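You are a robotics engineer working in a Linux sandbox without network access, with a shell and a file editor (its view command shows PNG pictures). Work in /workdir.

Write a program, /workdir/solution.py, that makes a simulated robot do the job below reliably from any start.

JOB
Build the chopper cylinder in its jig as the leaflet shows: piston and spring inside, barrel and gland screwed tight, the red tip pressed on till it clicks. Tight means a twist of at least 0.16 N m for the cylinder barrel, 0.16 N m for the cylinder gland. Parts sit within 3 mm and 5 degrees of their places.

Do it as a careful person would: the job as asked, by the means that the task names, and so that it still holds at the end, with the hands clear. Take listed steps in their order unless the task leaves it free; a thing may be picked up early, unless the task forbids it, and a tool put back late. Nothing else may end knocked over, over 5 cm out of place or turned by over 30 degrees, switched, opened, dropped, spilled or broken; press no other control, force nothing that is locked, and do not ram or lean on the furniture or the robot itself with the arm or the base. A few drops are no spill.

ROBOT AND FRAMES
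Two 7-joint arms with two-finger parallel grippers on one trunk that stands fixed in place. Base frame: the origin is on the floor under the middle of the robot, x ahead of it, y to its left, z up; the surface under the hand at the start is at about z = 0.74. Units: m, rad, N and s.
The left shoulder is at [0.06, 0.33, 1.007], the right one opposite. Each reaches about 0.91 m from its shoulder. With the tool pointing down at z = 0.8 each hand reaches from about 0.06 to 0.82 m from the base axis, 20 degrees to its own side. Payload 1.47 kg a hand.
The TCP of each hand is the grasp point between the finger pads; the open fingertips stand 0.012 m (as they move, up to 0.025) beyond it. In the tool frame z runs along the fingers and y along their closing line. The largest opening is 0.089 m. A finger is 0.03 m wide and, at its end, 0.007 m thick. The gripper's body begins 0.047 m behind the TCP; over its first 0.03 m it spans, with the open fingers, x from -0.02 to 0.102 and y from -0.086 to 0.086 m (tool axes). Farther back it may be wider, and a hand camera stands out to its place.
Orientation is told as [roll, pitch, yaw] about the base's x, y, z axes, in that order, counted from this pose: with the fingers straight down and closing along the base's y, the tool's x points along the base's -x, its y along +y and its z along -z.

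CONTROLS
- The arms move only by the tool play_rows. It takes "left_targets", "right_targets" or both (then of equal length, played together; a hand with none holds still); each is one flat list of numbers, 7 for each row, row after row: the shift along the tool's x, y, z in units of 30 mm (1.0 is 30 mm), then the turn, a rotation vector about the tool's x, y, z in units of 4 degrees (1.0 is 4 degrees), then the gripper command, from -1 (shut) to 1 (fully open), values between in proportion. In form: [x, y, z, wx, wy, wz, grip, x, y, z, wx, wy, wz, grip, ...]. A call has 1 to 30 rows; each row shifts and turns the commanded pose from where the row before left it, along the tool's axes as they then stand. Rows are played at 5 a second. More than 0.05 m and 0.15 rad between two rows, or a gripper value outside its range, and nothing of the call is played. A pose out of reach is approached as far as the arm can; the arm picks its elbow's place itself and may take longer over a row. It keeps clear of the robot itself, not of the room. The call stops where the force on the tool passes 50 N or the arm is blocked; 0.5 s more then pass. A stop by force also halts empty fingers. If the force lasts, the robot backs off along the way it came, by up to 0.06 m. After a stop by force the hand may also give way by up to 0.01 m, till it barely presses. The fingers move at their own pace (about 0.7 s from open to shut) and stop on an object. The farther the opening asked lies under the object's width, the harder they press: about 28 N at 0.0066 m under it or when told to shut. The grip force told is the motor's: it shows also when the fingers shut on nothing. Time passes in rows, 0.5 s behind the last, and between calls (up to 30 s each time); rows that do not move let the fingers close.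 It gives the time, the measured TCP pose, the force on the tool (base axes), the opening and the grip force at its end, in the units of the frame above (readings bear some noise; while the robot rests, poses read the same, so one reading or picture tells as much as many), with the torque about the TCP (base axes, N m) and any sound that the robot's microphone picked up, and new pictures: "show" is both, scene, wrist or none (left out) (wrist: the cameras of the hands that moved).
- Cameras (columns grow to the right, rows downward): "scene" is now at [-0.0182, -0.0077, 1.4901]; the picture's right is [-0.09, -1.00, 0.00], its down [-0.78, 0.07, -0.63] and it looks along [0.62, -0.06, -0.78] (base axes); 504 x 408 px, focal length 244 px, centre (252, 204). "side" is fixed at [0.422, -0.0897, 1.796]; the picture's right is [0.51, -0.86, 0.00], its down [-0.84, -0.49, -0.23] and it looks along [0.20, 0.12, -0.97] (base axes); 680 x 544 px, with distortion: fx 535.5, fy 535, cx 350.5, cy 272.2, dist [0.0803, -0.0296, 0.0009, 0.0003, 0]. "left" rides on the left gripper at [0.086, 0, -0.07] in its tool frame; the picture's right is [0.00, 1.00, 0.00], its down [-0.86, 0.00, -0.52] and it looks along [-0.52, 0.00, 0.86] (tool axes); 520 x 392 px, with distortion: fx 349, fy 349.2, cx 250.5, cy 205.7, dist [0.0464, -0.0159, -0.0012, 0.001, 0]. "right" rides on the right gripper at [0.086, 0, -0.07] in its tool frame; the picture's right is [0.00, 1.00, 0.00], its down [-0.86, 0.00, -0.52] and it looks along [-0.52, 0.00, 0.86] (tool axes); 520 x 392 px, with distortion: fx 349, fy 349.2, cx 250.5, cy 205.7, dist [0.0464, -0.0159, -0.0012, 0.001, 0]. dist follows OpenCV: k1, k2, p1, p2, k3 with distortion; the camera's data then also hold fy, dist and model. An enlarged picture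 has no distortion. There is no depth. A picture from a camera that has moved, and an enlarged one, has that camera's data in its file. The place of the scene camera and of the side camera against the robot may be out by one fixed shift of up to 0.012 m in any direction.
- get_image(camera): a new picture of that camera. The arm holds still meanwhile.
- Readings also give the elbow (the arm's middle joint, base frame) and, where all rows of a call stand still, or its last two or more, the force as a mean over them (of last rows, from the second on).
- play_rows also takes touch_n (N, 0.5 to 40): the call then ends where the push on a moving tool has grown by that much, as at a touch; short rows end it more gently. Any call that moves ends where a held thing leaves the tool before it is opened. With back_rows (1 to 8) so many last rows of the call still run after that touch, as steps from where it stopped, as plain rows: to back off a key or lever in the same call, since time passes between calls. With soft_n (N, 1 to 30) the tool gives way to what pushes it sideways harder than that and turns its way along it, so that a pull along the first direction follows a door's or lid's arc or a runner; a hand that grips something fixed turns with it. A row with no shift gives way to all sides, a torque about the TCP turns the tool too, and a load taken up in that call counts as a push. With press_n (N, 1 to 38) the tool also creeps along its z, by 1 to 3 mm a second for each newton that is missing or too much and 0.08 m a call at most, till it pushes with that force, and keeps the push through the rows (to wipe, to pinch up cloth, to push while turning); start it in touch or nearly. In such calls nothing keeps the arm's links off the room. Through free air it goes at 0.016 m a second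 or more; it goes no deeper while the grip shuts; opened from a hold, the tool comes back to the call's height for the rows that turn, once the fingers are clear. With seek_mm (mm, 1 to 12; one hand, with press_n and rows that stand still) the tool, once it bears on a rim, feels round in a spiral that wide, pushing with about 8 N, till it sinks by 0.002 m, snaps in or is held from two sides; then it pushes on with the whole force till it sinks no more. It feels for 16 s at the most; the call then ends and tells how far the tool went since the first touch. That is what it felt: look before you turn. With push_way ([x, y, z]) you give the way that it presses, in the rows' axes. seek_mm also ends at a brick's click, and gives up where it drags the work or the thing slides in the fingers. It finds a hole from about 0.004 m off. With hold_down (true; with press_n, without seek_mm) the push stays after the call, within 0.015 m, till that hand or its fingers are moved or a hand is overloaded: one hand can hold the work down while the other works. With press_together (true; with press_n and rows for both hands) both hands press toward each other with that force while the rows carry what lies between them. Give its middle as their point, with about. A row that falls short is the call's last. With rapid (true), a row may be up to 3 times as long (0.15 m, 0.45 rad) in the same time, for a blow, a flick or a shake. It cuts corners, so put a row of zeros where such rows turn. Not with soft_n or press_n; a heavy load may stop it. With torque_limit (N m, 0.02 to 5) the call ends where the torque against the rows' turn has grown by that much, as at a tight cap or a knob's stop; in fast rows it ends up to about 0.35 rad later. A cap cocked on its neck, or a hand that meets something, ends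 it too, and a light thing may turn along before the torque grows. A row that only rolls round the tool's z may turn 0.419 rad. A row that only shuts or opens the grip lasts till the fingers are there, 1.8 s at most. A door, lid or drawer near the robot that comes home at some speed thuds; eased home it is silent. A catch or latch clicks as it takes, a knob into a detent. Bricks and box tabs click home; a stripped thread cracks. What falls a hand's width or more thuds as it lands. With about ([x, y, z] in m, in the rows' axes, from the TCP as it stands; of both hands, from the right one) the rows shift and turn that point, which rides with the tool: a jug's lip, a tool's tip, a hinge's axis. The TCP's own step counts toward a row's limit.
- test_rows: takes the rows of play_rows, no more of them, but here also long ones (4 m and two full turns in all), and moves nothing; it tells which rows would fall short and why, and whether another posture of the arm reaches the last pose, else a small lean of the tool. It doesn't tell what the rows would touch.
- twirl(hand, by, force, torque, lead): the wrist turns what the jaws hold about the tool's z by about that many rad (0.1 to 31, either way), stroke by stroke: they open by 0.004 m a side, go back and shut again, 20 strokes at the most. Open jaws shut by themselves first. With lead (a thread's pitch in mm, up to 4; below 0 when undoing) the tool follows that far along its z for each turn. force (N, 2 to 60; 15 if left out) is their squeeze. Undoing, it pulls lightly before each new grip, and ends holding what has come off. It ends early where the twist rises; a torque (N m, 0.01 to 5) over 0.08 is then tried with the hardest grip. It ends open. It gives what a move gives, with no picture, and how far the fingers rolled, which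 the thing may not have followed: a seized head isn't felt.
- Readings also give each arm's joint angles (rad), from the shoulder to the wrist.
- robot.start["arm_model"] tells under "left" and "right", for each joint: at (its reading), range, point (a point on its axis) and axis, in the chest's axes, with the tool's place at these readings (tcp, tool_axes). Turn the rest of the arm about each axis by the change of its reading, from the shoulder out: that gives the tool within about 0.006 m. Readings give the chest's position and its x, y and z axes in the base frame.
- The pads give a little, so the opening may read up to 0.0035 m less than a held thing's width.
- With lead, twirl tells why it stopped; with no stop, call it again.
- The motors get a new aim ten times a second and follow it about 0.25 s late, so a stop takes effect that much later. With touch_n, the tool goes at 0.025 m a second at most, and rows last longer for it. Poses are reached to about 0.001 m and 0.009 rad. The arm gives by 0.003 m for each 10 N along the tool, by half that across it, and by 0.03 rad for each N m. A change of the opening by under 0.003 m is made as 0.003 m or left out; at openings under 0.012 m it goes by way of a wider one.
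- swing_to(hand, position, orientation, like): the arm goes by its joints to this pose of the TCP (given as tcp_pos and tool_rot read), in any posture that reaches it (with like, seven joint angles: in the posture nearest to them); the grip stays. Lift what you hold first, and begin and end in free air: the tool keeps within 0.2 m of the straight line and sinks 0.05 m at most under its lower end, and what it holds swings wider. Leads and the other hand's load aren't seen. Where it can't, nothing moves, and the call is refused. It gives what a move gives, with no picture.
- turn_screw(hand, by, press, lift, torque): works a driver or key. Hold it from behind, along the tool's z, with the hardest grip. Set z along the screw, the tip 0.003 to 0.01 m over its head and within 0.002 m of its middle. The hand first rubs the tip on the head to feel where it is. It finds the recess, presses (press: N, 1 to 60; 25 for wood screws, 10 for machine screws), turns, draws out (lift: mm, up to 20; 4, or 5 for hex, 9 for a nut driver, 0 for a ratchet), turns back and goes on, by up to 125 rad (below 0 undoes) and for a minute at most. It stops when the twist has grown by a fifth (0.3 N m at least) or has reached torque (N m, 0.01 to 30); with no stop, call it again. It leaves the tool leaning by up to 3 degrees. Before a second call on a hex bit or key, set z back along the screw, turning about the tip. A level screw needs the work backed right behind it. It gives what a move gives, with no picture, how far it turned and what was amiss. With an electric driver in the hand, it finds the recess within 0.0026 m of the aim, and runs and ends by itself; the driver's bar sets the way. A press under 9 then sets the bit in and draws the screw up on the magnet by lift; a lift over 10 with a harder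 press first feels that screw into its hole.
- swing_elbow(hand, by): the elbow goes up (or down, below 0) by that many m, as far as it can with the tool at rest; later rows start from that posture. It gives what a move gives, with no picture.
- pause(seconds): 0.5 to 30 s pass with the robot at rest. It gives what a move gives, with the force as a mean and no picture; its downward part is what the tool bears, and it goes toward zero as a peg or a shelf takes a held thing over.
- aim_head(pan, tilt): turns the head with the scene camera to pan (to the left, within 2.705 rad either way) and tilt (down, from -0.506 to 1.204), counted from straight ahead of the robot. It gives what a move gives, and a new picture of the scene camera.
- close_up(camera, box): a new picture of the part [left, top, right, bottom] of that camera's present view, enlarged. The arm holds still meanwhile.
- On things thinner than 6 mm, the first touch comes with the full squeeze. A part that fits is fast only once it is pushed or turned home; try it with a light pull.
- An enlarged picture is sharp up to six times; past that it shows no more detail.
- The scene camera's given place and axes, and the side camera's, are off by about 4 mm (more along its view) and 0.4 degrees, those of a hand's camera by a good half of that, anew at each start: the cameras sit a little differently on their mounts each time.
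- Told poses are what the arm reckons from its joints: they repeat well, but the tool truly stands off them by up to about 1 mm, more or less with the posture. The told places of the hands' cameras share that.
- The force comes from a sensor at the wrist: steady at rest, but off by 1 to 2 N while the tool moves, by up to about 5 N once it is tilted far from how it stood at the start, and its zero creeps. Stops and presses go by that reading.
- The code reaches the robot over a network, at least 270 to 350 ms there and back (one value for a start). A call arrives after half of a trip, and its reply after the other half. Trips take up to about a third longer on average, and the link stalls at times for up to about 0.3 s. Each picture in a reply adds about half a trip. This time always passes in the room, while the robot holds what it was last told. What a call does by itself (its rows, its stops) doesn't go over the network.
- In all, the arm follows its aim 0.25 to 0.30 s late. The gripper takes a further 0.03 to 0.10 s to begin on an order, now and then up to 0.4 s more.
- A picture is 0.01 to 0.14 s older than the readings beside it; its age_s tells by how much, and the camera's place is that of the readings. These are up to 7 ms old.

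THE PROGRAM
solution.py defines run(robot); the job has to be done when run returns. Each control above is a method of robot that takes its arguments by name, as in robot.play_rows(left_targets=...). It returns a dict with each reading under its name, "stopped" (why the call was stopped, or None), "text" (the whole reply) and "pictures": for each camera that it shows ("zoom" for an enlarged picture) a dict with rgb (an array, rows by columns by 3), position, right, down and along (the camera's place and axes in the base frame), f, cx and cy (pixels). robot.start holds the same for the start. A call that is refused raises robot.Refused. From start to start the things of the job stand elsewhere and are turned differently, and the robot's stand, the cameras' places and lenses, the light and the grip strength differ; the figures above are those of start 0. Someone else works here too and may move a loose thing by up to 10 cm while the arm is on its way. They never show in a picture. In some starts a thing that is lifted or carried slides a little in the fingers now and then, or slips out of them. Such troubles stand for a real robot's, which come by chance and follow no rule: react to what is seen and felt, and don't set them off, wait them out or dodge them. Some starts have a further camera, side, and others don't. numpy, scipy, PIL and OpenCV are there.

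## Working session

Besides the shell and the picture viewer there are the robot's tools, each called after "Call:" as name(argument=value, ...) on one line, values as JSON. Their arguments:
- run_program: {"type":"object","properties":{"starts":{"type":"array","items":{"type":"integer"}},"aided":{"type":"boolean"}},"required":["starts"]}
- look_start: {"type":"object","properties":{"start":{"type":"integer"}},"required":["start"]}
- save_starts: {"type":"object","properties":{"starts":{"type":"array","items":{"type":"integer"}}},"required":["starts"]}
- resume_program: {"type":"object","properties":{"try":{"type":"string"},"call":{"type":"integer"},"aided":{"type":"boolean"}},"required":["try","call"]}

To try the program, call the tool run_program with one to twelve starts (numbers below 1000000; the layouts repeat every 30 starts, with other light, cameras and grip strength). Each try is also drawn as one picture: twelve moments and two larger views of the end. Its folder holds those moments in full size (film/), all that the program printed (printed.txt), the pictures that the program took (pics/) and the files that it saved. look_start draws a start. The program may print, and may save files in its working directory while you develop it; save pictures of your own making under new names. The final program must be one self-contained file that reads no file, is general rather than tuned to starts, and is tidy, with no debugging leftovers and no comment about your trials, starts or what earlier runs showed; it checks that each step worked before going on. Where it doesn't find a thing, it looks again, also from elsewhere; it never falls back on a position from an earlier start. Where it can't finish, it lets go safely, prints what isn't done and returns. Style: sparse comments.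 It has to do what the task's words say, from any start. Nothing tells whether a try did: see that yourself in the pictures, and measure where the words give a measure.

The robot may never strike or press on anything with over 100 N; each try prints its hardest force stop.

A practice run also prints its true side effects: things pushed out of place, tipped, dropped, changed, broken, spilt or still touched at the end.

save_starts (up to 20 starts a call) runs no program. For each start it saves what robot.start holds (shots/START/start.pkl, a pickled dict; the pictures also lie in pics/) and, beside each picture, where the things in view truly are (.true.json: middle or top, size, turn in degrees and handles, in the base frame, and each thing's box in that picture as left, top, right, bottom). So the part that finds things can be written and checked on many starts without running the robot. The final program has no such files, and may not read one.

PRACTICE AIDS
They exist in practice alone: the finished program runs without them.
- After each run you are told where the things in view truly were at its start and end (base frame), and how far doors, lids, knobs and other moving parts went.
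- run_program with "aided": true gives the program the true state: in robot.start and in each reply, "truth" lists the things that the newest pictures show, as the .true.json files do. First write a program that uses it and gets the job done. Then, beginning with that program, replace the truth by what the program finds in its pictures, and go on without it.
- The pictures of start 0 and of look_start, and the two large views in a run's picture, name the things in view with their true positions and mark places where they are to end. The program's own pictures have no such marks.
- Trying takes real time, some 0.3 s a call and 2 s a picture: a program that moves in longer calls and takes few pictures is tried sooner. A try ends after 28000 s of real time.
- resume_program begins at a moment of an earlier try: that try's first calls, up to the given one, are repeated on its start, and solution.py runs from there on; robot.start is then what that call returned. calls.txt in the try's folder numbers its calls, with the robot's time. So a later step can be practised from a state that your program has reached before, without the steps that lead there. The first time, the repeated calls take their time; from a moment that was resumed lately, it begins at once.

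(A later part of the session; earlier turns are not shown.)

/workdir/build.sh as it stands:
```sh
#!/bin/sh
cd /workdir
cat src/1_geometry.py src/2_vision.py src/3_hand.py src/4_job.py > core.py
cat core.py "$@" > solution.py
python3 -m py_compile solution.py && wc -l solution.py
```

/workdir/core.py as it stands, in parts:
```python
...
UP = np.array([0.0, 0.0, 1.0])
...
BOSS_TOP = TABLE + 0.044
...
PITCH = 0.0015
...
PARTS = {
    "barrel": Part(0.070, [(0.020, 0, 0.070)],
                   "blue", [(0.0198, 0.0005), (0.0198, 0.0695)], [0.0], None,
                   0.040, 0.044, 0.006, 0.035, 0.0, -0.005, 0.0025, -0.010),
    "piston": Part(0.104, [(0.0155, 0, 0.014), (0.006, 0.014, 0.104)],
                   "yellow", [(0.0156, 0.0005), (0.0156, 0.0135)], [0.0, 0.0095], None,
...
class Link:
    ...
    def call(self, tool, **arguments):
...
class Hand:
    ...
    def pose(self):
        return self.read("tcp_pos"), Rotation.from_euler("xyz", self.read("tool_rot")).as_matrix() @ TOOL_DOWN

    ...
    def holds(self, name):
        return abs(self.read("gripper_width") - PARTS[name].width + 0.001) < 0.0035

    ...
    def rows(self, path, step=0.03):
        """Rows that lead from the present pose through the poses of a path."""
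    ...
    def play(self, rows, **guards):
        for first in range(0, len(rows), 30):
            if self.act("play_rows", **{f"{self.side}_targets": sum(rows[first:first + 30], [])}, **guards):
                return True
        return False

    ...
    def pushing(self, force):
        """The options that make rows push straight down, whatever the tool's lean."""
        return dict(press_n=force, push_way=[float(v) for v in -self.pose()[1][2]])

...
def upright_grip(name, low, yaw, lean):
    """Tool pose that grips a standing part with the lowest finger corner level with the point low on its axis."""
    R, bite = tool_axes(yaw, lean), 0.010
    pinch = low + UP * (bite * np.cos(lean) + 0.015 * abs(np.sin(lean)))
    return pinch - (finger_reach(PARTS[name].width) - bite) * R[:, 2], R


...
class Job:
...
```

```bash
cd /workdir; tail -22 runs/036_start22/log.txt | cut -c1-240; echo; for s in 8 24 4 12 2; do echo == $s; tail -12 runs/036_start$s/log.txt | cut -c1-200; done
```

```text
      [307] 897.0 play_ r n=1  p=[0.6309, 0.0007, 0.8639] F=[-0.1, -0.1, -0.3] Tz=-0.04 w=0.0561 
      [308] 899.1 play_ r n=1  p=[0.631, 0.0008, 0.8653] F=[0.1, 1.2, 2.5] Tz=-0.04 w=0.04 
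      [309] 905.8 play_ r n=20 {'torque_limit': 0.1, 'press_n': 4} p=[0.6316, 0.0003, 0.8605] F=[-0.2, 0.0, 0.7] Tz=-0.03 w=0.0392 stopped in row 17 (right hand): the torque grew by the amount asked; the commanded pose is now the measured o
      [310] 907.3 play_ r n=1  p=[0.6315, 0.0001, 0.8603] F=[0.0, -1.1, -0.2] Tz=-0.01 w=0.0557 
      [311] 908.8 play_ r n=1  p=[0.6316, 0.0009, 0.8619] F=[-1.7, 0.4, 2.7] Tz=-0.03 w=0.0392 
      [312] 913.3 play_ r n=16 {'torque_limit': 0.1, 'press_n': 4} p=[0.6323, -0.0018, 0.8661] F=[0.6, -2.4, 5.4] Tz=-0.08 w=0.0396 
      [313] 915.1 play_ r n=1  p=[0.6321, -0.0013, 0.8657] F=[0.2, -0.3, -0.5] Tz=-0.03 w=0.0561 
      [314] 917.0 play_ r n=1  p=[0.6322, -0.0006, 0.8671] F=[0.0, 1.1, 2.4] Tz=-0.04 w=0.04 
      [315] 922.2 play_ r n=20 {'torque_limit': 0.1, 'press_n': 4} p=[0.6309, -0.0003, 0.8615] F=[-0.4, -0.4, 1.3] Tz=-0.01 w=0.0392 stopped in row 13 (right hand): the torque grew by the amount asked; the commanded pose is now the measured
      [316] 923.5 play_ r n=1  p=[0.6308, -0.0001, 0.8613] F=[0.4, -1.0, -0.1] Tz=-0.02 w=0.0557 
      [317] 924.9 play_ r n=1  p=[0.6304, 0.0007, 0.8614] F=[-0.2, -1.9, -0.2] Tz=-0.02 w=0.0392 
      [318] 929.8 play_ r n=12 {'torque_limit': 0.1, 'press_n': 4} p=[0.6317, -0.0007, 0.8644] F=[0.1, -1.4, 4.4] Tz=-0.07 w=0.0396 
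      [319] 931.6 play_ r n=1  p=[0.6315, -0.0003, 0.8643] F=[-0.1, -0.6, -0.6] Tz=-0.03 w=0.0561 
      [320] 933.7 play_ r n=1  p=[0.6316, -0.0001, 0.8652] F=[-0.1, 1.1, 2.3] Tz=-0.01 w=0.04 
      [321] 940.7 play_ r n=20 {'torque_limit': 0.1, 'press_n': 4} p=[0.6311, -0.0021, 0.8613] F=[0.9, -0.9, 4.1] Tz=0.01 w=0.0392 
      [322] 942.7 play_ r n=1  p=[0.631, -0.0022, 0.8612] F=[0.5, -0.6, 0.1] Tz=-0.02 w=0.0557 
      [323] 944.2 play_ r n=1  p=[0.631, -0.0025, 0.8611] F=[0.1, -1.5, 0.1] Tz=-0.02 w=0.0 
      [324] 948.8 play_ r n=20 {'torque_limit': 0.1, 'press_n': 4} p=[0.6294, 0.0, 0.831] F=[0.5, -0.3, 0.1] Tz=-0.03 w=0.0 stopped in row 19 (right hand): the torque grew by the amount asked; the commanded pose is now the measured one
> let_go 
      [325] 950.1 play_ r n=1  p=[0.63, -0.0002, 0.8331] F=[-0.2, -0.2, 2.1] Tz=-0.05 w=0.0077 
      [326] 955.3 play_ r n=4 {'touch_n': 8} p=[0.6302, -0.0005, 0.9384] F=[0.6, -1.1, -0.2] Tz=-0.03 w=0.0079 
      [327] 958.8 swing r n=0  p=[0.2484, -0.5484, 0.9973] F=[0.4, -1.1, 0.1] Tz=-0.03 w=0.0079 

== 8
      [378] 825.5 play_ l n=20 {'torque_limit': 0.1, 'press_n': 4} p=[0.6354, -0.0018, 0.8613] F=[0.6, 0.4, 0.6] Tz=-0.02 w=0.0395 stopped in row 3 (left hand): the torque grew by the amount asked; th
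      [379] 826.9 play_ l n=1  p=[0.6356, -0.0005, 0.8612] F=[-0.3, 0.3, -0.3] Tz=-0.01 w=0.0559 
      [380] 828.7 play_ l n=1  p=[0.6366, -0.0009, 0.8634] F=[1.3, 1.1, 2.9] Tz=-0.03 w=0.0395 
      [381] 829.8 play_ l n=1 {'torque_limit': 0.1, 'press_n': 4} p=[0.6354, -0.0012, 0.8596] F=[5.0, 2.0, 17.1] Tz=-0.06 w=0.0395 
      [382] 831.5 play_ l n=1  p=[0.6352, -0.0008, 0.8593] F=[0.0, 0.6, -0.1] Tz=-0.02 w=0.0559 
      [383] 833.1 play_ l n=1  p=[0.6355, -0.0008, 0.8601] F=[-0.3, 1.2, 2.4] Tz=-0.02 w=0.0395 
      [384] 834.9 play_ l n=20 {'torque_limit': 0.1, 'press_n': 4} p=[0.6336, -0.0012, 0.8612] F=[0.8, 0.3, 1.0] Tz=0.01 w=0.0395 stopped in row 3 (left hand): the torque grew by the amount asked; the
      [385] 836.2 play_ l n=1  p=[0.6334, -0.0011, 0.8609] F=[-0.2, 0.4, -0.1] Tz=-0.01 w=0.0559 
> let_go 
      [386] 837.5 play_ l n=1  p=[0.6336, -0.0011, 0.8613] F=[0.1, -0.2, 0.3] Tz=0.0 w=0.064 
      [387] 841.6 play_ l n=3 {'touch_n': 8} p=[0.6336, -0.0017, 0.9399] F=[0.2, -0.3, 0.1] Tz=-0.02 w=0.064 
      [388] 844.6 swing l n=0  p=[0.2478, 0.5481, 0.9976] F=[0.0, -0.4, 0.3] Tz=-0.02 w=0.064 
== 24
      [356] 837.2 play_ r n=1 {'torque_limit': 0.1, 'press_n': 4} p=[0.6327, -0.0422, 0.8616] F=[-3.2, 4.7, 19.6] Tz=0.07 w=0.0403 
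      [357] 838.9 play_ r n=1  p=[0.6326, -0.0424, 0.8615] F=[-0.1, 0.0, 0.0] Tz=0.04 w=0.0564 
      [358] 840.9 play_ r n=1  p=[0.6329, -0.0419, 0.8618] F=[-1.1, 1.5, 2.4] Tz=0.05 w=0.0403 
      [359] 842.1 play_ r n=20 {'torque_limit': 0.1, 'press_n': 4} p=[0.634, -0.0448, 0.8618] F=[-1.1, 0.4, 0.8] Tz=0.03 w=0.0399 stopped in row 2 (right hand): the torque grew by the amount asked; th
      [360] 843.4 play_ r n=1  p=[0.6343, -0.044, 0.8628] F=[-0.1, 0.0, 0.1] Tz=0.03 w=0.0564 
      [361] 845.4 play_ r n=1  p=[0.6343, -0.043, 0.8633] F=[-0.9, 0.4, 2.3] Tz=0.03 w=0.0399 
      [362] 846.4 play_ r n=1 {'torque_limit': 0.1, 'press_n': 4} p=[0.6312, -0.0435, 0.8619] F=[-1.4, 5.4, 19.0] Tz=0.06 w=0.0399 
      [363] 848.1 play_ r n=1  p=[0.6323, -0.0434, 0.8619] F=[-0.1, 0.0, 0.0] Tz=0.04 w=0.0564 
> let_go 
      [364] 849.5 play_ r n=1  p=[0.6317, -0.0436, 0.8619] F=[-0.2, 0.2, 0.2] Tz=0.02 w=0.0644 
      [365] 853.4 play_ r n=3 {'touch_n': 8} p=[0.6298, -0.0509, 0.9234] F=[-0.3, 0.0, 0.1] Tz=0.03 w=0.0644 
      [366] 856.1 swing r n=0  p=[0.2478, -0.5486, 0.9975] F=[-0.1, -0.1, 0.1] Tz=0.04 w=0.0644 
== 4
      [354] 1052.3 play_ r n=20 {'torque_limit': 0.1, 'press_n': 4} p=[0.6323, 0.0454, 0.863] F=[0.6, -2.7, 4.7] Tz=-0.03 w=0.04 
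      [355] 1054.4 play_ r n=1  p=[0.6322, 0.0455, 0.8628] F=[-0.5, 0.9, -0.9] Tz=0.01 w=0.0559 
      [356] 1056.4 play_ r n=1  p=[0.6322, 0.0456, 0.8653] F=[-1.2, 0.8, 2.3] Tz=0.01 w=0.04 
      [357] 1063.2 play_ r n=20 {'torque_limit': 0.1, 'press_n': 4} p=[0.6315, 0.05, 0.8618] F=[1.0, 2.1, 5.8] Tz=0.1 w=0.0397 
      [358] 1065.1 play_ r n=1  p=[0.6315, 0.0498, 0.8617] F=[-0.5, 0.5, -0.7] Tz=0.03 w=0.0559 
      [359] 1066.4 play_ r n=1  p=[0.631, 0.0513, 0.8636] F=[-2.1, 1.4, 1.8] Tz=0.04 w=0.04 
      [360] 1068.9 play_ r n=20 {'torque_limit': 0.1, 'press_n': 4} p=[0.6296, 0.0489, 0.8622] F=[0.6, 0.5, 0.6] Tz=0.02 w=0.0392 stopped in row 7 (right hand): the torque grew by the amount asked; th
      [361] 1070.2 play_ r n=1  p=[0.629, 0.0501, 0.8619] F=[-0.3, 0.3, -0.6] Tz=0.02 w=0.0556 
> let_go 
      [362] 1071.4 play_ r n=1  p=[0.6289, 0.0502, 0.862] F=[0.0, 0.4, -0.5] Tz=0.02 w=0.0637 
      [363] 1075.4 play_ r n=3 {'touch_n': 8} p=[0.6305, 0.0504, 0.9393] F=[-0.4, 0.2, -0.8] Tz=0.02 w=0.0637 
      [364] 1078.6 swing r n=0  p=[0.2479, -0.5487, 0.9973] F=[-0.1, 0.7, -0.4] Tz=0.03 w=0.0637 
== 12
      [354] 1013.8 play_ l n=21 {'torque_limit': 0.1, 'press_n': 4} p=[0.6319, 0.1498, 0.7989] F=[1.6, 0.1, 3.5] Tz=-0.02 w=0.0391 
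      [355] 1015.9 play_ l n=1  p=[0.6318, 0.1498, 0.7987] F=[0.5, -0.2, -0.5] Tz=0.02 w=0.0555 
      [356] 1017.2 play_ l n=1  p=[0.6318, 0.1497, 0.7989] F=[0.5, 0.0, -0.6] Tz=0.02 w=0.0391 
      [357] 1022.3 play_ l n=21 {'torque_limit': 0.1, 'press_n': 4} p=[0.6304, 0.1498, 0.7989] F=[0.2, 0.2, 0.1] Tz=0.02 w=0.0391 
      [358] 1023.8 play_ l n=1  p=[0.6307, 0.15, 0.7981] F=[0.4, -0.1, -0.5] Tz=0.01 w=0.0555 
      [359] 1025.6 play_ l n=1  p=[0.6311, 0.1498, 0.7986] F=[0.0, 0.1, 1.6] Tz=0.02 w=0.0391 
      [360] 1030.7 play_ l n=21 {'torque_limit': 0.1, 'press_n': 4} p=[0.6314, 0.1496, 0.7988] F=[-0.4, 0.2, 5.6] Tz=0.02 w=0.0391 
      [361] 1032.4 play_ l n=1  p=[0.6312, 0.1497, 0.7987] F=[0.4, -0.2, -0.6] Tz=0.02 w=0.0555 
> let_go 
      [362] 1033.7 play_ l n=1  p=[0.6313, 0.1496, 0.7989] F=[0.5, -0.2, -0.6] Tz=0.02 w=0.0635 
      [363] 1040.3 play_ l n=5 {'touch_n': 8} p=[0.631, 0.1494, 0.9359] F=[0.5, -0.1, -0.7] Tz=0.01 w=0.0635 
      [364] 1043.0 swing l n=0  p=[0.2474, 0.5482, 0.9981] F=[0.5, -0.2, -0.7] Tz=0.01 w=0.0635 
== 2
      [353] 1057.6 play_ r n=20 {'torque_limit': 0.1, 'press_n': 4} p=[0.68, -0.0504, 0.8409] F=[-0.9, 1.2, 4.2] Tz=-0.03 w=0.0392 
      [354] 1058.9 play_ r n=1  p=[0.679, -0.0514, 0.838] F=[-0.5, -0.6, 0.5] Tz=0.01 w=0.0555 
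      [355] 1060.7 play_ r n=1  p=[0.679, -0.0512, 0.8381] F=[-0.3, -0.5, 0.7] Tz=0.02 w=0.0392 
      [356] 1067.6 play_ r n=20 {'torque_limit': 0.1, 'press_n': 4} p=[0.6804, -0.0505, 0.8398] F=[0.5, -0.2, 4.0] Tz=0.05 w=0.0392 
      [357] 1068.8 play_ r n=1  p=[0.6797, -0.0514, 0.8356] F=[-0.4, -0.4, 0.1] Tz=0.01 w=0.0555 
      [358] 1070.1 play_ r n=1  p=[0.6798, -0.0515, 0.8357] F=[-0.5, -0.4, 0.3] Tz=0.0 w=0.0392 
      [359] 1076.6 play_ r n=20 {'torque_limit': 0.1, 'press_n': 4} p=[0.6803, -0.0493, 0.8388] F=[1.0, 1.2, 3.3] Tz=-0.03 w=0.0392 
      [360] 1078.3 play_ r n=1  p=[0.6804, -0.0493, 0.839] F=[-0.5, -0.6, 0.3] Tz=0.01 w=0.0555 
> let_go 
      [361] 1079.6 play_ r n=1  p=[0.6804, -0.0494, 0.8388] F=[-0.4, -0.8, 0.4] Tz=0.01 w=0.0636 
      [362] 1084.5 play_ r n=4 {'touch_n': 8} p=[0.6787, -0.0512, 0.9348] F=[-0.1, -0.4, 0.4] Tz=0.01 w=0.0636 
      [363] 1087.4 swing r n=0  p=[0.2475, -0.549, 0.997] F=[-0.5, -0.2, 0.2] Tz=0.01 w=0.0636 
```

```bash
cd /workdir; cat > solution.py <<'EOF'
def run(robot):
    r = robot.start
    print({k: r[k] for k in r if k.startswith('right_') and ('pos' in k or 'width' in k)})
    r = robot.get_image(camera='scene')
    print([(t['name'], t['centre'], t['tilt']) for t in r.get('truth') or []])
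EOF
```

```text
(no output)
```

Call:
resume_program(try="035_start21", call=105, aided=true)

```text
start 21: the program ran to its end; ended at 252 s after 1 calls; force stops 0; side effects: chopper foot tipped; chopper foot was pushed out of place; picture: runs/037_start21/film.png
truly, at the start (base frame, m): piston with rod middle [0.635, 0.271, 0.792], turned -57.0 degrees; return spring middle [0.747, -0.16, 0.758], turned 133.0 degrees; cylinder barrel middle [0.576, 0.165, 0.76], turned -176.0 degrees; cylinder gland middle [0.63, -0.039, 0.753], turned 136.0 degrees; rod tip middle [0.522, -0.24, 0.749], turned -150.0 degrees; cylinder foot middle [0.723, -0.05, 0.768], turned -90.0 degrees
truly, at the end (base frame, m): piston with rod middle [0.635, 0.271, 0.792], turned -57.0 degrees; return spring middle [0.747, -0.16, 0.758], turned 133.0 degrees; cylinder barrel middle [0.709, -0.117, 0.769], turned -24.0 degrees; cylinder gland middle [0.63, -0.039, 0.753], turned 136.0 degrees; rod tip middle [0.522, -0.24, 0.749], turned -150.0 degrees; cylinder foot middle [0.723, -0.078, 0.78], turned 8.0 degrees; leaflet middle [1.022, -0.13, 0.873], turned -107.0 degrees
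{'right_tcp_pos': [0.7333, -0.0591, 0.8514], 'right_gripper_width': 0.0}
[('piston with rod', [0.635, 0.271, 0.792], 0), ('return spring', [0.747, -0.16, 0.758], 0), ('cylinder barrel', [0.709, -0.117, 0.769], 108), ('cylinder gland', [0.63, -0.039, 0.753], 0), ('rod tip', [0.522, -0.24, 0.749], 0), ('cylinder foot', [0.723, -0.078, 0.78], 108), ('leaflet', [1.022, -0.13, 0.873], 0)]
```

```bash
cd /workdir; ./build.sh
```

```text
1433 solution.py
```

```bash
cd /workdir; cat > dev/lab.py <<'EOF'
import pickle
np.set_printoptions(precision=4, suppress=True, linewidth=200)
def run(robot):
    class R:
        Refused = robot.Refused
        start = pickle.load(open('/workdir/runs/035_start21/start.pkl', 'rb'))
        def __getattr__(s, k): return getattr(robot, k)
    job = Job(R()); job.link.readings.update(robot.start)
    hand = job.hands[1]; hand.boss = BOSSXY; hand.opening = 0.0
    name = 'barrel'; part = PARTS[name]; yaw, span, lean = np.radians([-97.5, 120, -12])
    low = hand.boss + UP * (part.seat + part.bare - 0.002)
    def at(a): return upright_grip(name, low - UP * PITCH * a / (2 * np.pi), yaw - a, lean)
    def angle():
        x = hand.pose()[1][:, 0]
        return (yaw - np.arctan2(-x[1], -x[0]) + 1.0) % (2 * np.pi) - 1.0
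    def arc(goal): return hand.rows([at(a) for a in np.linspace(angle(), goal, int(abs(goal - angle()) / 0.135) + 2)[1:]])
    def show(tag, look=False):
        r = job.link.readings
        t = [(t['name'][9:], t['centre'], t['tilt'], t['yaw']) for t in robot.get_image(camera='side' if 'side' in R.start['pictures'] else 'scene')['truth'] if t['name'] in ('cylinder barrel', 'cylinder foot')] if look else ''
        print(tag, r['time'], 'a=%.2f' % angle(), r['right_tcp_pos'], 'F', r['right_contact_force'], 'T', r['right_torque'], 'w', r['right_gripper_width'], t)
    show('start', LOOK)
    experiment(**locals())
EOF
grep "^< calibrate right" runs/035_start21/log.txt
cat > dev/lab_a.py <<'EOF'
BOSSXY = np.array([0.7302, -0.0514, BOSS_TOP]); LOOK = True
def experiment(hand, show, arc, angle, job, **k):
    for i in range(3):
        job.link.call('pause', seconds=3); show('rest')
    for i in range(10):
        hand.play(arc(angle() + 0.13), torque_limit=0.1, **hand.pushing(4)); show('step', True)
        if not hand.holds('barrel'): break
EOF
./build.sh dev/lab.py dev/lab_a.py
```

```text
< calibrate right (0.9s) boss [ 0.7301 -0.0513  0.784 ] error [-1.6147  2.0811  4.3141 -2.6933 -1.0241 -0.1439] foot [0.723, -0.05, 0.768]
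1462 solution.py
```

Call:
resume_program(try="035_start21", call=104, aided=true)

```text
start 21: the program ran to its end; ended at 277 s after 24 calls; force stops 0; side effects: chopper barrel is still touched; picture: runs/038_start21/film.png
truly, at the start (base frame, m): piston with rod middle [0.635, 0.271, 0.792], turned -57.0 degrees; return spring middle [0.747, -0.16, 0.758], turned 133.0 degrees; cylinder barrel middle [0.576, 0.165, 0.76], turned -176.0 degrees; cylinder gland middle [0.63, -0.039, 0.753], turned 136.0 degrees; rod tip middle [0.522, -0.24, 0.749], turned -150.0 degrees; cylinder foot middle [0.723, -0.05, 0.768], turned -90.0 degrees
truly, at the end (base frame, m): piston with rod middle [0.635, 0.271, 0.792], turned -57.0 degrees; return spring middle [0.747, -0.16, 0.758], turned 133.0 degrees; cylinder barrel middle [0.733, -0.051, 0.813], turned -65.0 degrees; cylinder gland middle [0.63, -0.039, 0.753], turned 136.0 degrees; rod tip middle [0.522, -0.24, 0.749], turned -150.0 degrees; cylinder foot middle [0.724, -0.051, 0.77], turned -90.0 degrees; leaflet middle [1.022, -0.13, 0.873], turned -107.0 degrees
start 248.1 a=-0.00 [0.7305, -0.0566, 0.8426] F [-0.7, 0.2, 0.1] T [-0.05, -0.03, -0.02] w 0.0396 [('barrel', [0.731, -0.05, 0.812], 1, 10.0), ('foot', [0.724, -0.05, 0.768], 1, -90.0)]
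rest 252.5 a=-0.00 [0.7305, -0.0566, 0.8426] F [-0.8, 0.3, -0.1] T [-0.06, -0.04, -0.02] w 0.0396 
rest 256.4 a=-0.00 [0.7305, -0.0566, 0.8426] F [-0.6, 0.2, -0.1] T [-0.06, -0.01, -0.01] w 0.0396 
rest 260.2 a=-0.00 [0.7305, -0.0566, 0.8426] F [-0.7, 0.2, 0.1] T [-0.06, -0.02, -0.01] w 0.0396 
step 261.3 a=0.13 [0.7298, -0.0551, 0.8431] F [0.1, -1.3, -3.9] T [-0.23, 0.02, 0.0] w 0.0396 [('barrel', [0.731, -0.049, 0.813], 1, 2.0), ('foot', [0.724, -0.05, 0.77], 1, -90.0)]
step 263.0 a=0.26 [0.7295, -0.0529, 0.8466] F [-0.2, -1.5, -2.5] T [-0.15, 0.06, 0.0] w 0.0396 [('barrel', [0.732, -0.047, 0.815], 3, -6.0), ('foot', [0.724, -0.049, 0.772], 3, -90.0)]
step 264.6 a=0.39 [0.7287, -0.0532, 0.844] F [0.4, 0.8, -2.4] T [-0.08, -0.01, -0.01] w 0.0396 [('barrel', [0.732, -0.048, 0.813], 3, -13.0), ('foot', [0.724, -0.05, 0.77], 3, -91.0)]
step 266.2 a=0.52 [0.7282, -0.0543, 0.8443] F [-0.6, 2.0, -3.5] T [0.07, 0.07, -0.01] w 0.0396 [('barrel', [0.732, -0.049, 0.813], 2, -20.0), ('foot', [0.724, -0.05, 0.77], 2, -90.0)]
step 267.8 a=0.65 [0.7277, -0.0535, 0.8444] F [-0.9, 2.0, -2.7] T [0.16, 0.05, 0.02] w 0.0396 [('barrel', [0.732, -0.049, 0.813], 2, -28.0), ('foot', [0.724, -0.05, 0.77], 2, -90.0)]
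step 269.4 a=0.78 [0.728, -0.053, 0.8441] F [-2.0, 1.3, -2.5] T [0.03, 0.16, 0.0] w 0.0396 [('barrel', [0.732, -0.049, 0.813], 2, -36.0), ('foot', [0.724, -0.05, 0.77], 2, -90.0)]
step 271.0 a=0.91 [0.7273, -0.0529, 0.845] F [-2.3, 1.2, -2.8] T [0.0, 0.14, -0.05] w 0.0396 [('barrel', [0.733, -0.05, 0.814], 2, -43.0), ('foot', [0.724, -0.05, 0.771], 2, -90.0)]
step 272.9 a=1.04 [0.7279, -0.0522, 0.8448] F [-0.8, 2.0, -3.2] T [0.13, 0.09, 0.0] w 0.0396 [('barrel', [0.733, -0.05, 0.814], 3, -50.0), ('foot', [0.724, -0.05, 0.771], 3, -90.0)]
step 274.5 a=1.17 [0.7277, -0.0526, 0.8443] F [-2.1, 2.4, -1.5] T [0.09, 0.21, 0.03] w 0.0396 [('barrel', [0.733, -0.051, 0.813], 3, -58.0), ('foot', [0.724, -0.051, 0.771], 3, -90.0)]
step 276.1 a=1.30 [0.7271, -0.0514, 0.8439] F [-1.6, 2.3, -2.6] T [0.1, 0.12, 0.01] w 0.0396 [('barrel', [0.733, -0.051, 0.813], 3, -65.0), ('foot', [0.724, -0.051, 0.77], 3, -90.0)]
```

```bash
cd /workdir; cat > dev/lab_a.py <<'EOF'
BOSSXY = np.array([0.7301, -0.0513, BOSS_TOP]); LOOK = False
def experiment(hand, show, arc, angle, job, span, **k):
    rows = arc(span); print(len(rows), np.array(rows[:3]))
    hand.play(rows[:3], torque_limit=0.1, **hand.pushing(4)); show('3 rows', True)
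    hand.play(rows[3:6], torque_limit=0.1, **hand.pushing(4)); show('6 rows', True)
    hand.play(rows[6:9], torque_limit=0.1, **hand.pushing(4)); show('9 rows', True)
EOF
./build.sh dev/lab.py dev/lab_a.py
```

```text
1461 solution.py
```

Call:
resume_program(try="035_start21", call=104, aided=true)

```text
start 21: the program ran to its end; ended at 254 s after 6 calls; force stops 0; side effects: chopper barrel is still touched; picture: runs/039_start21/film.png
truly, at the start (base frame, m): piston with rod middle [0.635, 0.271, 0.792], turned -57.0 degrees; return spring middle [0.747, -0.16, 0.758], turned 133.0 degrees; cylinder barrel middle [0.576, 0.165, 0.76], turned -176.0 degrees; cylinder gland middle [0.63, -0.039, 0.753], turned 136.0 degrees; rod tip middle [0.522, -0.24, 0.749], turned -150.0 degrees; cylinder foot middle [0.723, -0.05, 0.768], turned -90.0 degrees
truly, at the end (base frame, m): piston with rod middle [0.635, 0.271, 0.792], turned -57.0 degrees; return spring middle [0.747, -0.16, 0.758], turned 133.0 degrees; cylinder barrel middle [0.732, -0.05, 0.812], turned -58.0 degrees; cylinder gland middle [0.63, -0.039, 0.753], turned 136.0 degrees; rod tip middle [0.522, -0.24, 0.749], turned -150.0 degrees; cylinder foot middle [0.724, -0.05, 0.769], turned -90.0 degrees; leaflet middle [1.022, -0.13, 0.873], turned -107.0 degrees
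start 248.1 a=-0.00 [0.7305, -0.0566, 0.8426] F [-0.7, 0.2, 0.1] T [-0.05, -0.03, -0.02] w 0.0396 
16 [[ 0.1103 -0.0482 -0.1418 -0.4064 -0.0214  1.8378 -1.    ]
 [ 0.0006 -0.0126  0.0012 -0.3907  0.      1.8381 -1.    ]
 [ 0.0006 -0.0126  0.0012 -0.3907  0.      1.8381 -1.    ]]
3 rows 249.7 a=0.39 [0.7284, -0.0551, 0.8427] F [-2.9, -2.8, 2.0] T [-0.19, 0.1, 0.03] w 0.0396 [('barrel', [0.731, -0.05, 0.812], 1, -13.0), ('foot', [0.724, -0.05, 0.769], 1, -90.0)]
6 rows 251.7 a=0.78 [0.7272, -0.0536, 0.8428] F [-5.9, -2.7, 5.2] T [-0.2, 0.21, 0.02] w 0.0396 [('barrel', [0.732, -0.05, 0.812], 1, -35.0), ('foot', [0.724, -0.05, 0.769], 1, -90.0)]
9 rows 253.7 a=1.18 [0.7263, -0.0514, 0.8428] F [-4.2, -1.7, 3.7] T [-0.19, 0.23, 0.03] w 0.0396 [('barrel', [0.732, -0.05, 0.812], 2, -58.0), ('foot', [0.724, -0.05, 0.769], 2, -90.0)]
```

```bash
cd /workdir; cat > dev/lab_a.py <<'EOF'
BOSSXY = np.array([0.7301, -0.0513, BOSS_TOP]); LOOK = False
def experiment(hand, show, arc, angle, job, span, **k):
    hand.play(arc(span), torque_limit=0.1, **hand.pushing(4)); show('original', True)
EOF
./build.sh dev/lab.py dev/lab_a.py
```

```text
1458 solution.py
```

Call:
resume_program(try="035_start21", call=104, aided=true)

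```text
start 21: the program ran to its end; ended at 254 s after 2 calls; force stops 0; side effects: chopper barrel is still touched; picture: runs/040_start21/film.png
truly, at the start (base frame, m): piston with rod middle [0.635, 0.271, 0.792], turned -57.0 degrees; return spring middle [0.747, -0.16, 0.758], turned 133.0 degrees; cylinder barrel middle [0.576, 0.165, 0.76], turned -176.0 degrees; cylinder gland middle [0.63, -0.039, 0.753], turned 136.0 degrees; rod tip middle [0.522, -0.24, 0.749], turned -150.0 degrees; cylinder foot middle [0.723, -0.05, 0.768], turned -90.0 degrees
truly, at the end (base frame, m): piston with rod middle [0.635, 0.271, 0.792], turned -57.0 degrees; return spring middle [0.747, -0.16, 0.758], turned 133.0 degrees; cylinder barrel middle [0.731, -0.051, 0.812], turned -111.0 degrees; cylinder gland middle [0.63, -0.039, 0.753], turned 136.0 degrees; rod tip middle [0.522, -0.24, 0.749], turned -150.0 degrees; cylinder foot middle [0.724, -0.05, 0.769], turned -90.0 degrees; leaflet middle [1.022, -0.13, 0.873], turned -107.0 degrees
start 248.1 a=-0.00 [0.7305, -0.0566, 0.8426] F [-0.7, 0.2, 0.1] T [-0.05, -0.03, -0.02] w 0.0396 
original 253.1 a=2.09 [0.7265, -0.0474, 0.8427] F [-3.3, 0.2, 4.0] T [-0.27, 0.16, -0.03] w 0.0396 [('barrel', [0.731, -0.051, 0.812], 1, -111.0), ('foot', [0.724, -0.05, 0.769], 1, -90.0)]
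```

```bash
cd /workdir; cat > dev/lab_a.py <<'EOF'
BOSSXY = np.array([0.7301, -0.0513, BOSS_TOP]); LOOK = False
def experiment(hand, show, at, angle, job, span, **k):
    z = hand.pose()[0][2]
    rows = hand.rows([(np.r_[p[:2], z], R) for p, R in map(at, np.linspace(angle(), span, 17)[1:])])
    hand.play(rows, torque_limit=0.1, **hand.pushing(4)); show('level', True)
EOF
./build.sh dev/lab.py dev/lab_a.py
```

```text
1460 solution.py
```

Call:
resume_program(try="035_start21", call=104, aided=true)

```text
start 21: the program ran to its end; ended at 254 s after 2 calls; force stops 0; side effects: chopper barrel is still touched; picture: runs/041_start21/film.png
truly, at the start (base frame, m): piston with rod middle [0.635, 0.271, 0.792], turned -57.0 degrees; return spring middle [0.747, -0.16, 0.758], turned 133.0 degrees; cylinder barrel middle [0.576, 0.165, 0.76], turned -176.0 degrees; cylinder gland middle [0.63, -0.039, 0.753], turned 136.0 degrees; rod tip middle [0.522, -0.24, 0.749], turned -150.0 degrees; cylinder foot middle [0.723, -0.05, 0.768], turned -90.0 degrees
truly, at the end (base frame, m): piston with rod middle [0.635, 0.271, 0.792], turned -57.0 degrees; return spring middle [0.747, -0.16, 0.758], turned 133.0 degrees; cylinder barrel middle [0.731, -0.051, 0.812], turned -111.0 degrees; cylinder gland middle [0.63, -0.039, 0.753], turned 136.0 degrees; rod tip middle [0.522, -0.24, 0.749], turned -150.0 degrees; cylinder foot middle [0.724, -0.05, 0.769], turned -90.0 degrees; leaflet middle [1.022, -0.13, 0.873], turned -107.0 degrees
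start 248.1 a=-0.00 [0.7305, -0.0566, 0.8426] F [-0.7, 0.2, 0.1] T [-0.05, -0.03, -0.02] w 0.0396 
level 253.2 a=2.09 [0.7266, -0.0475, 0.8427] F [-3.4, 1.1, 4.0] T [-0.16, 0.14, -0.01] w 0.0396 [('barrel', [0.731, -0.051, 0.812], 1, -111.0), ('foot', [0.724, -0.05, 0.769], 1, -90.0)]
```

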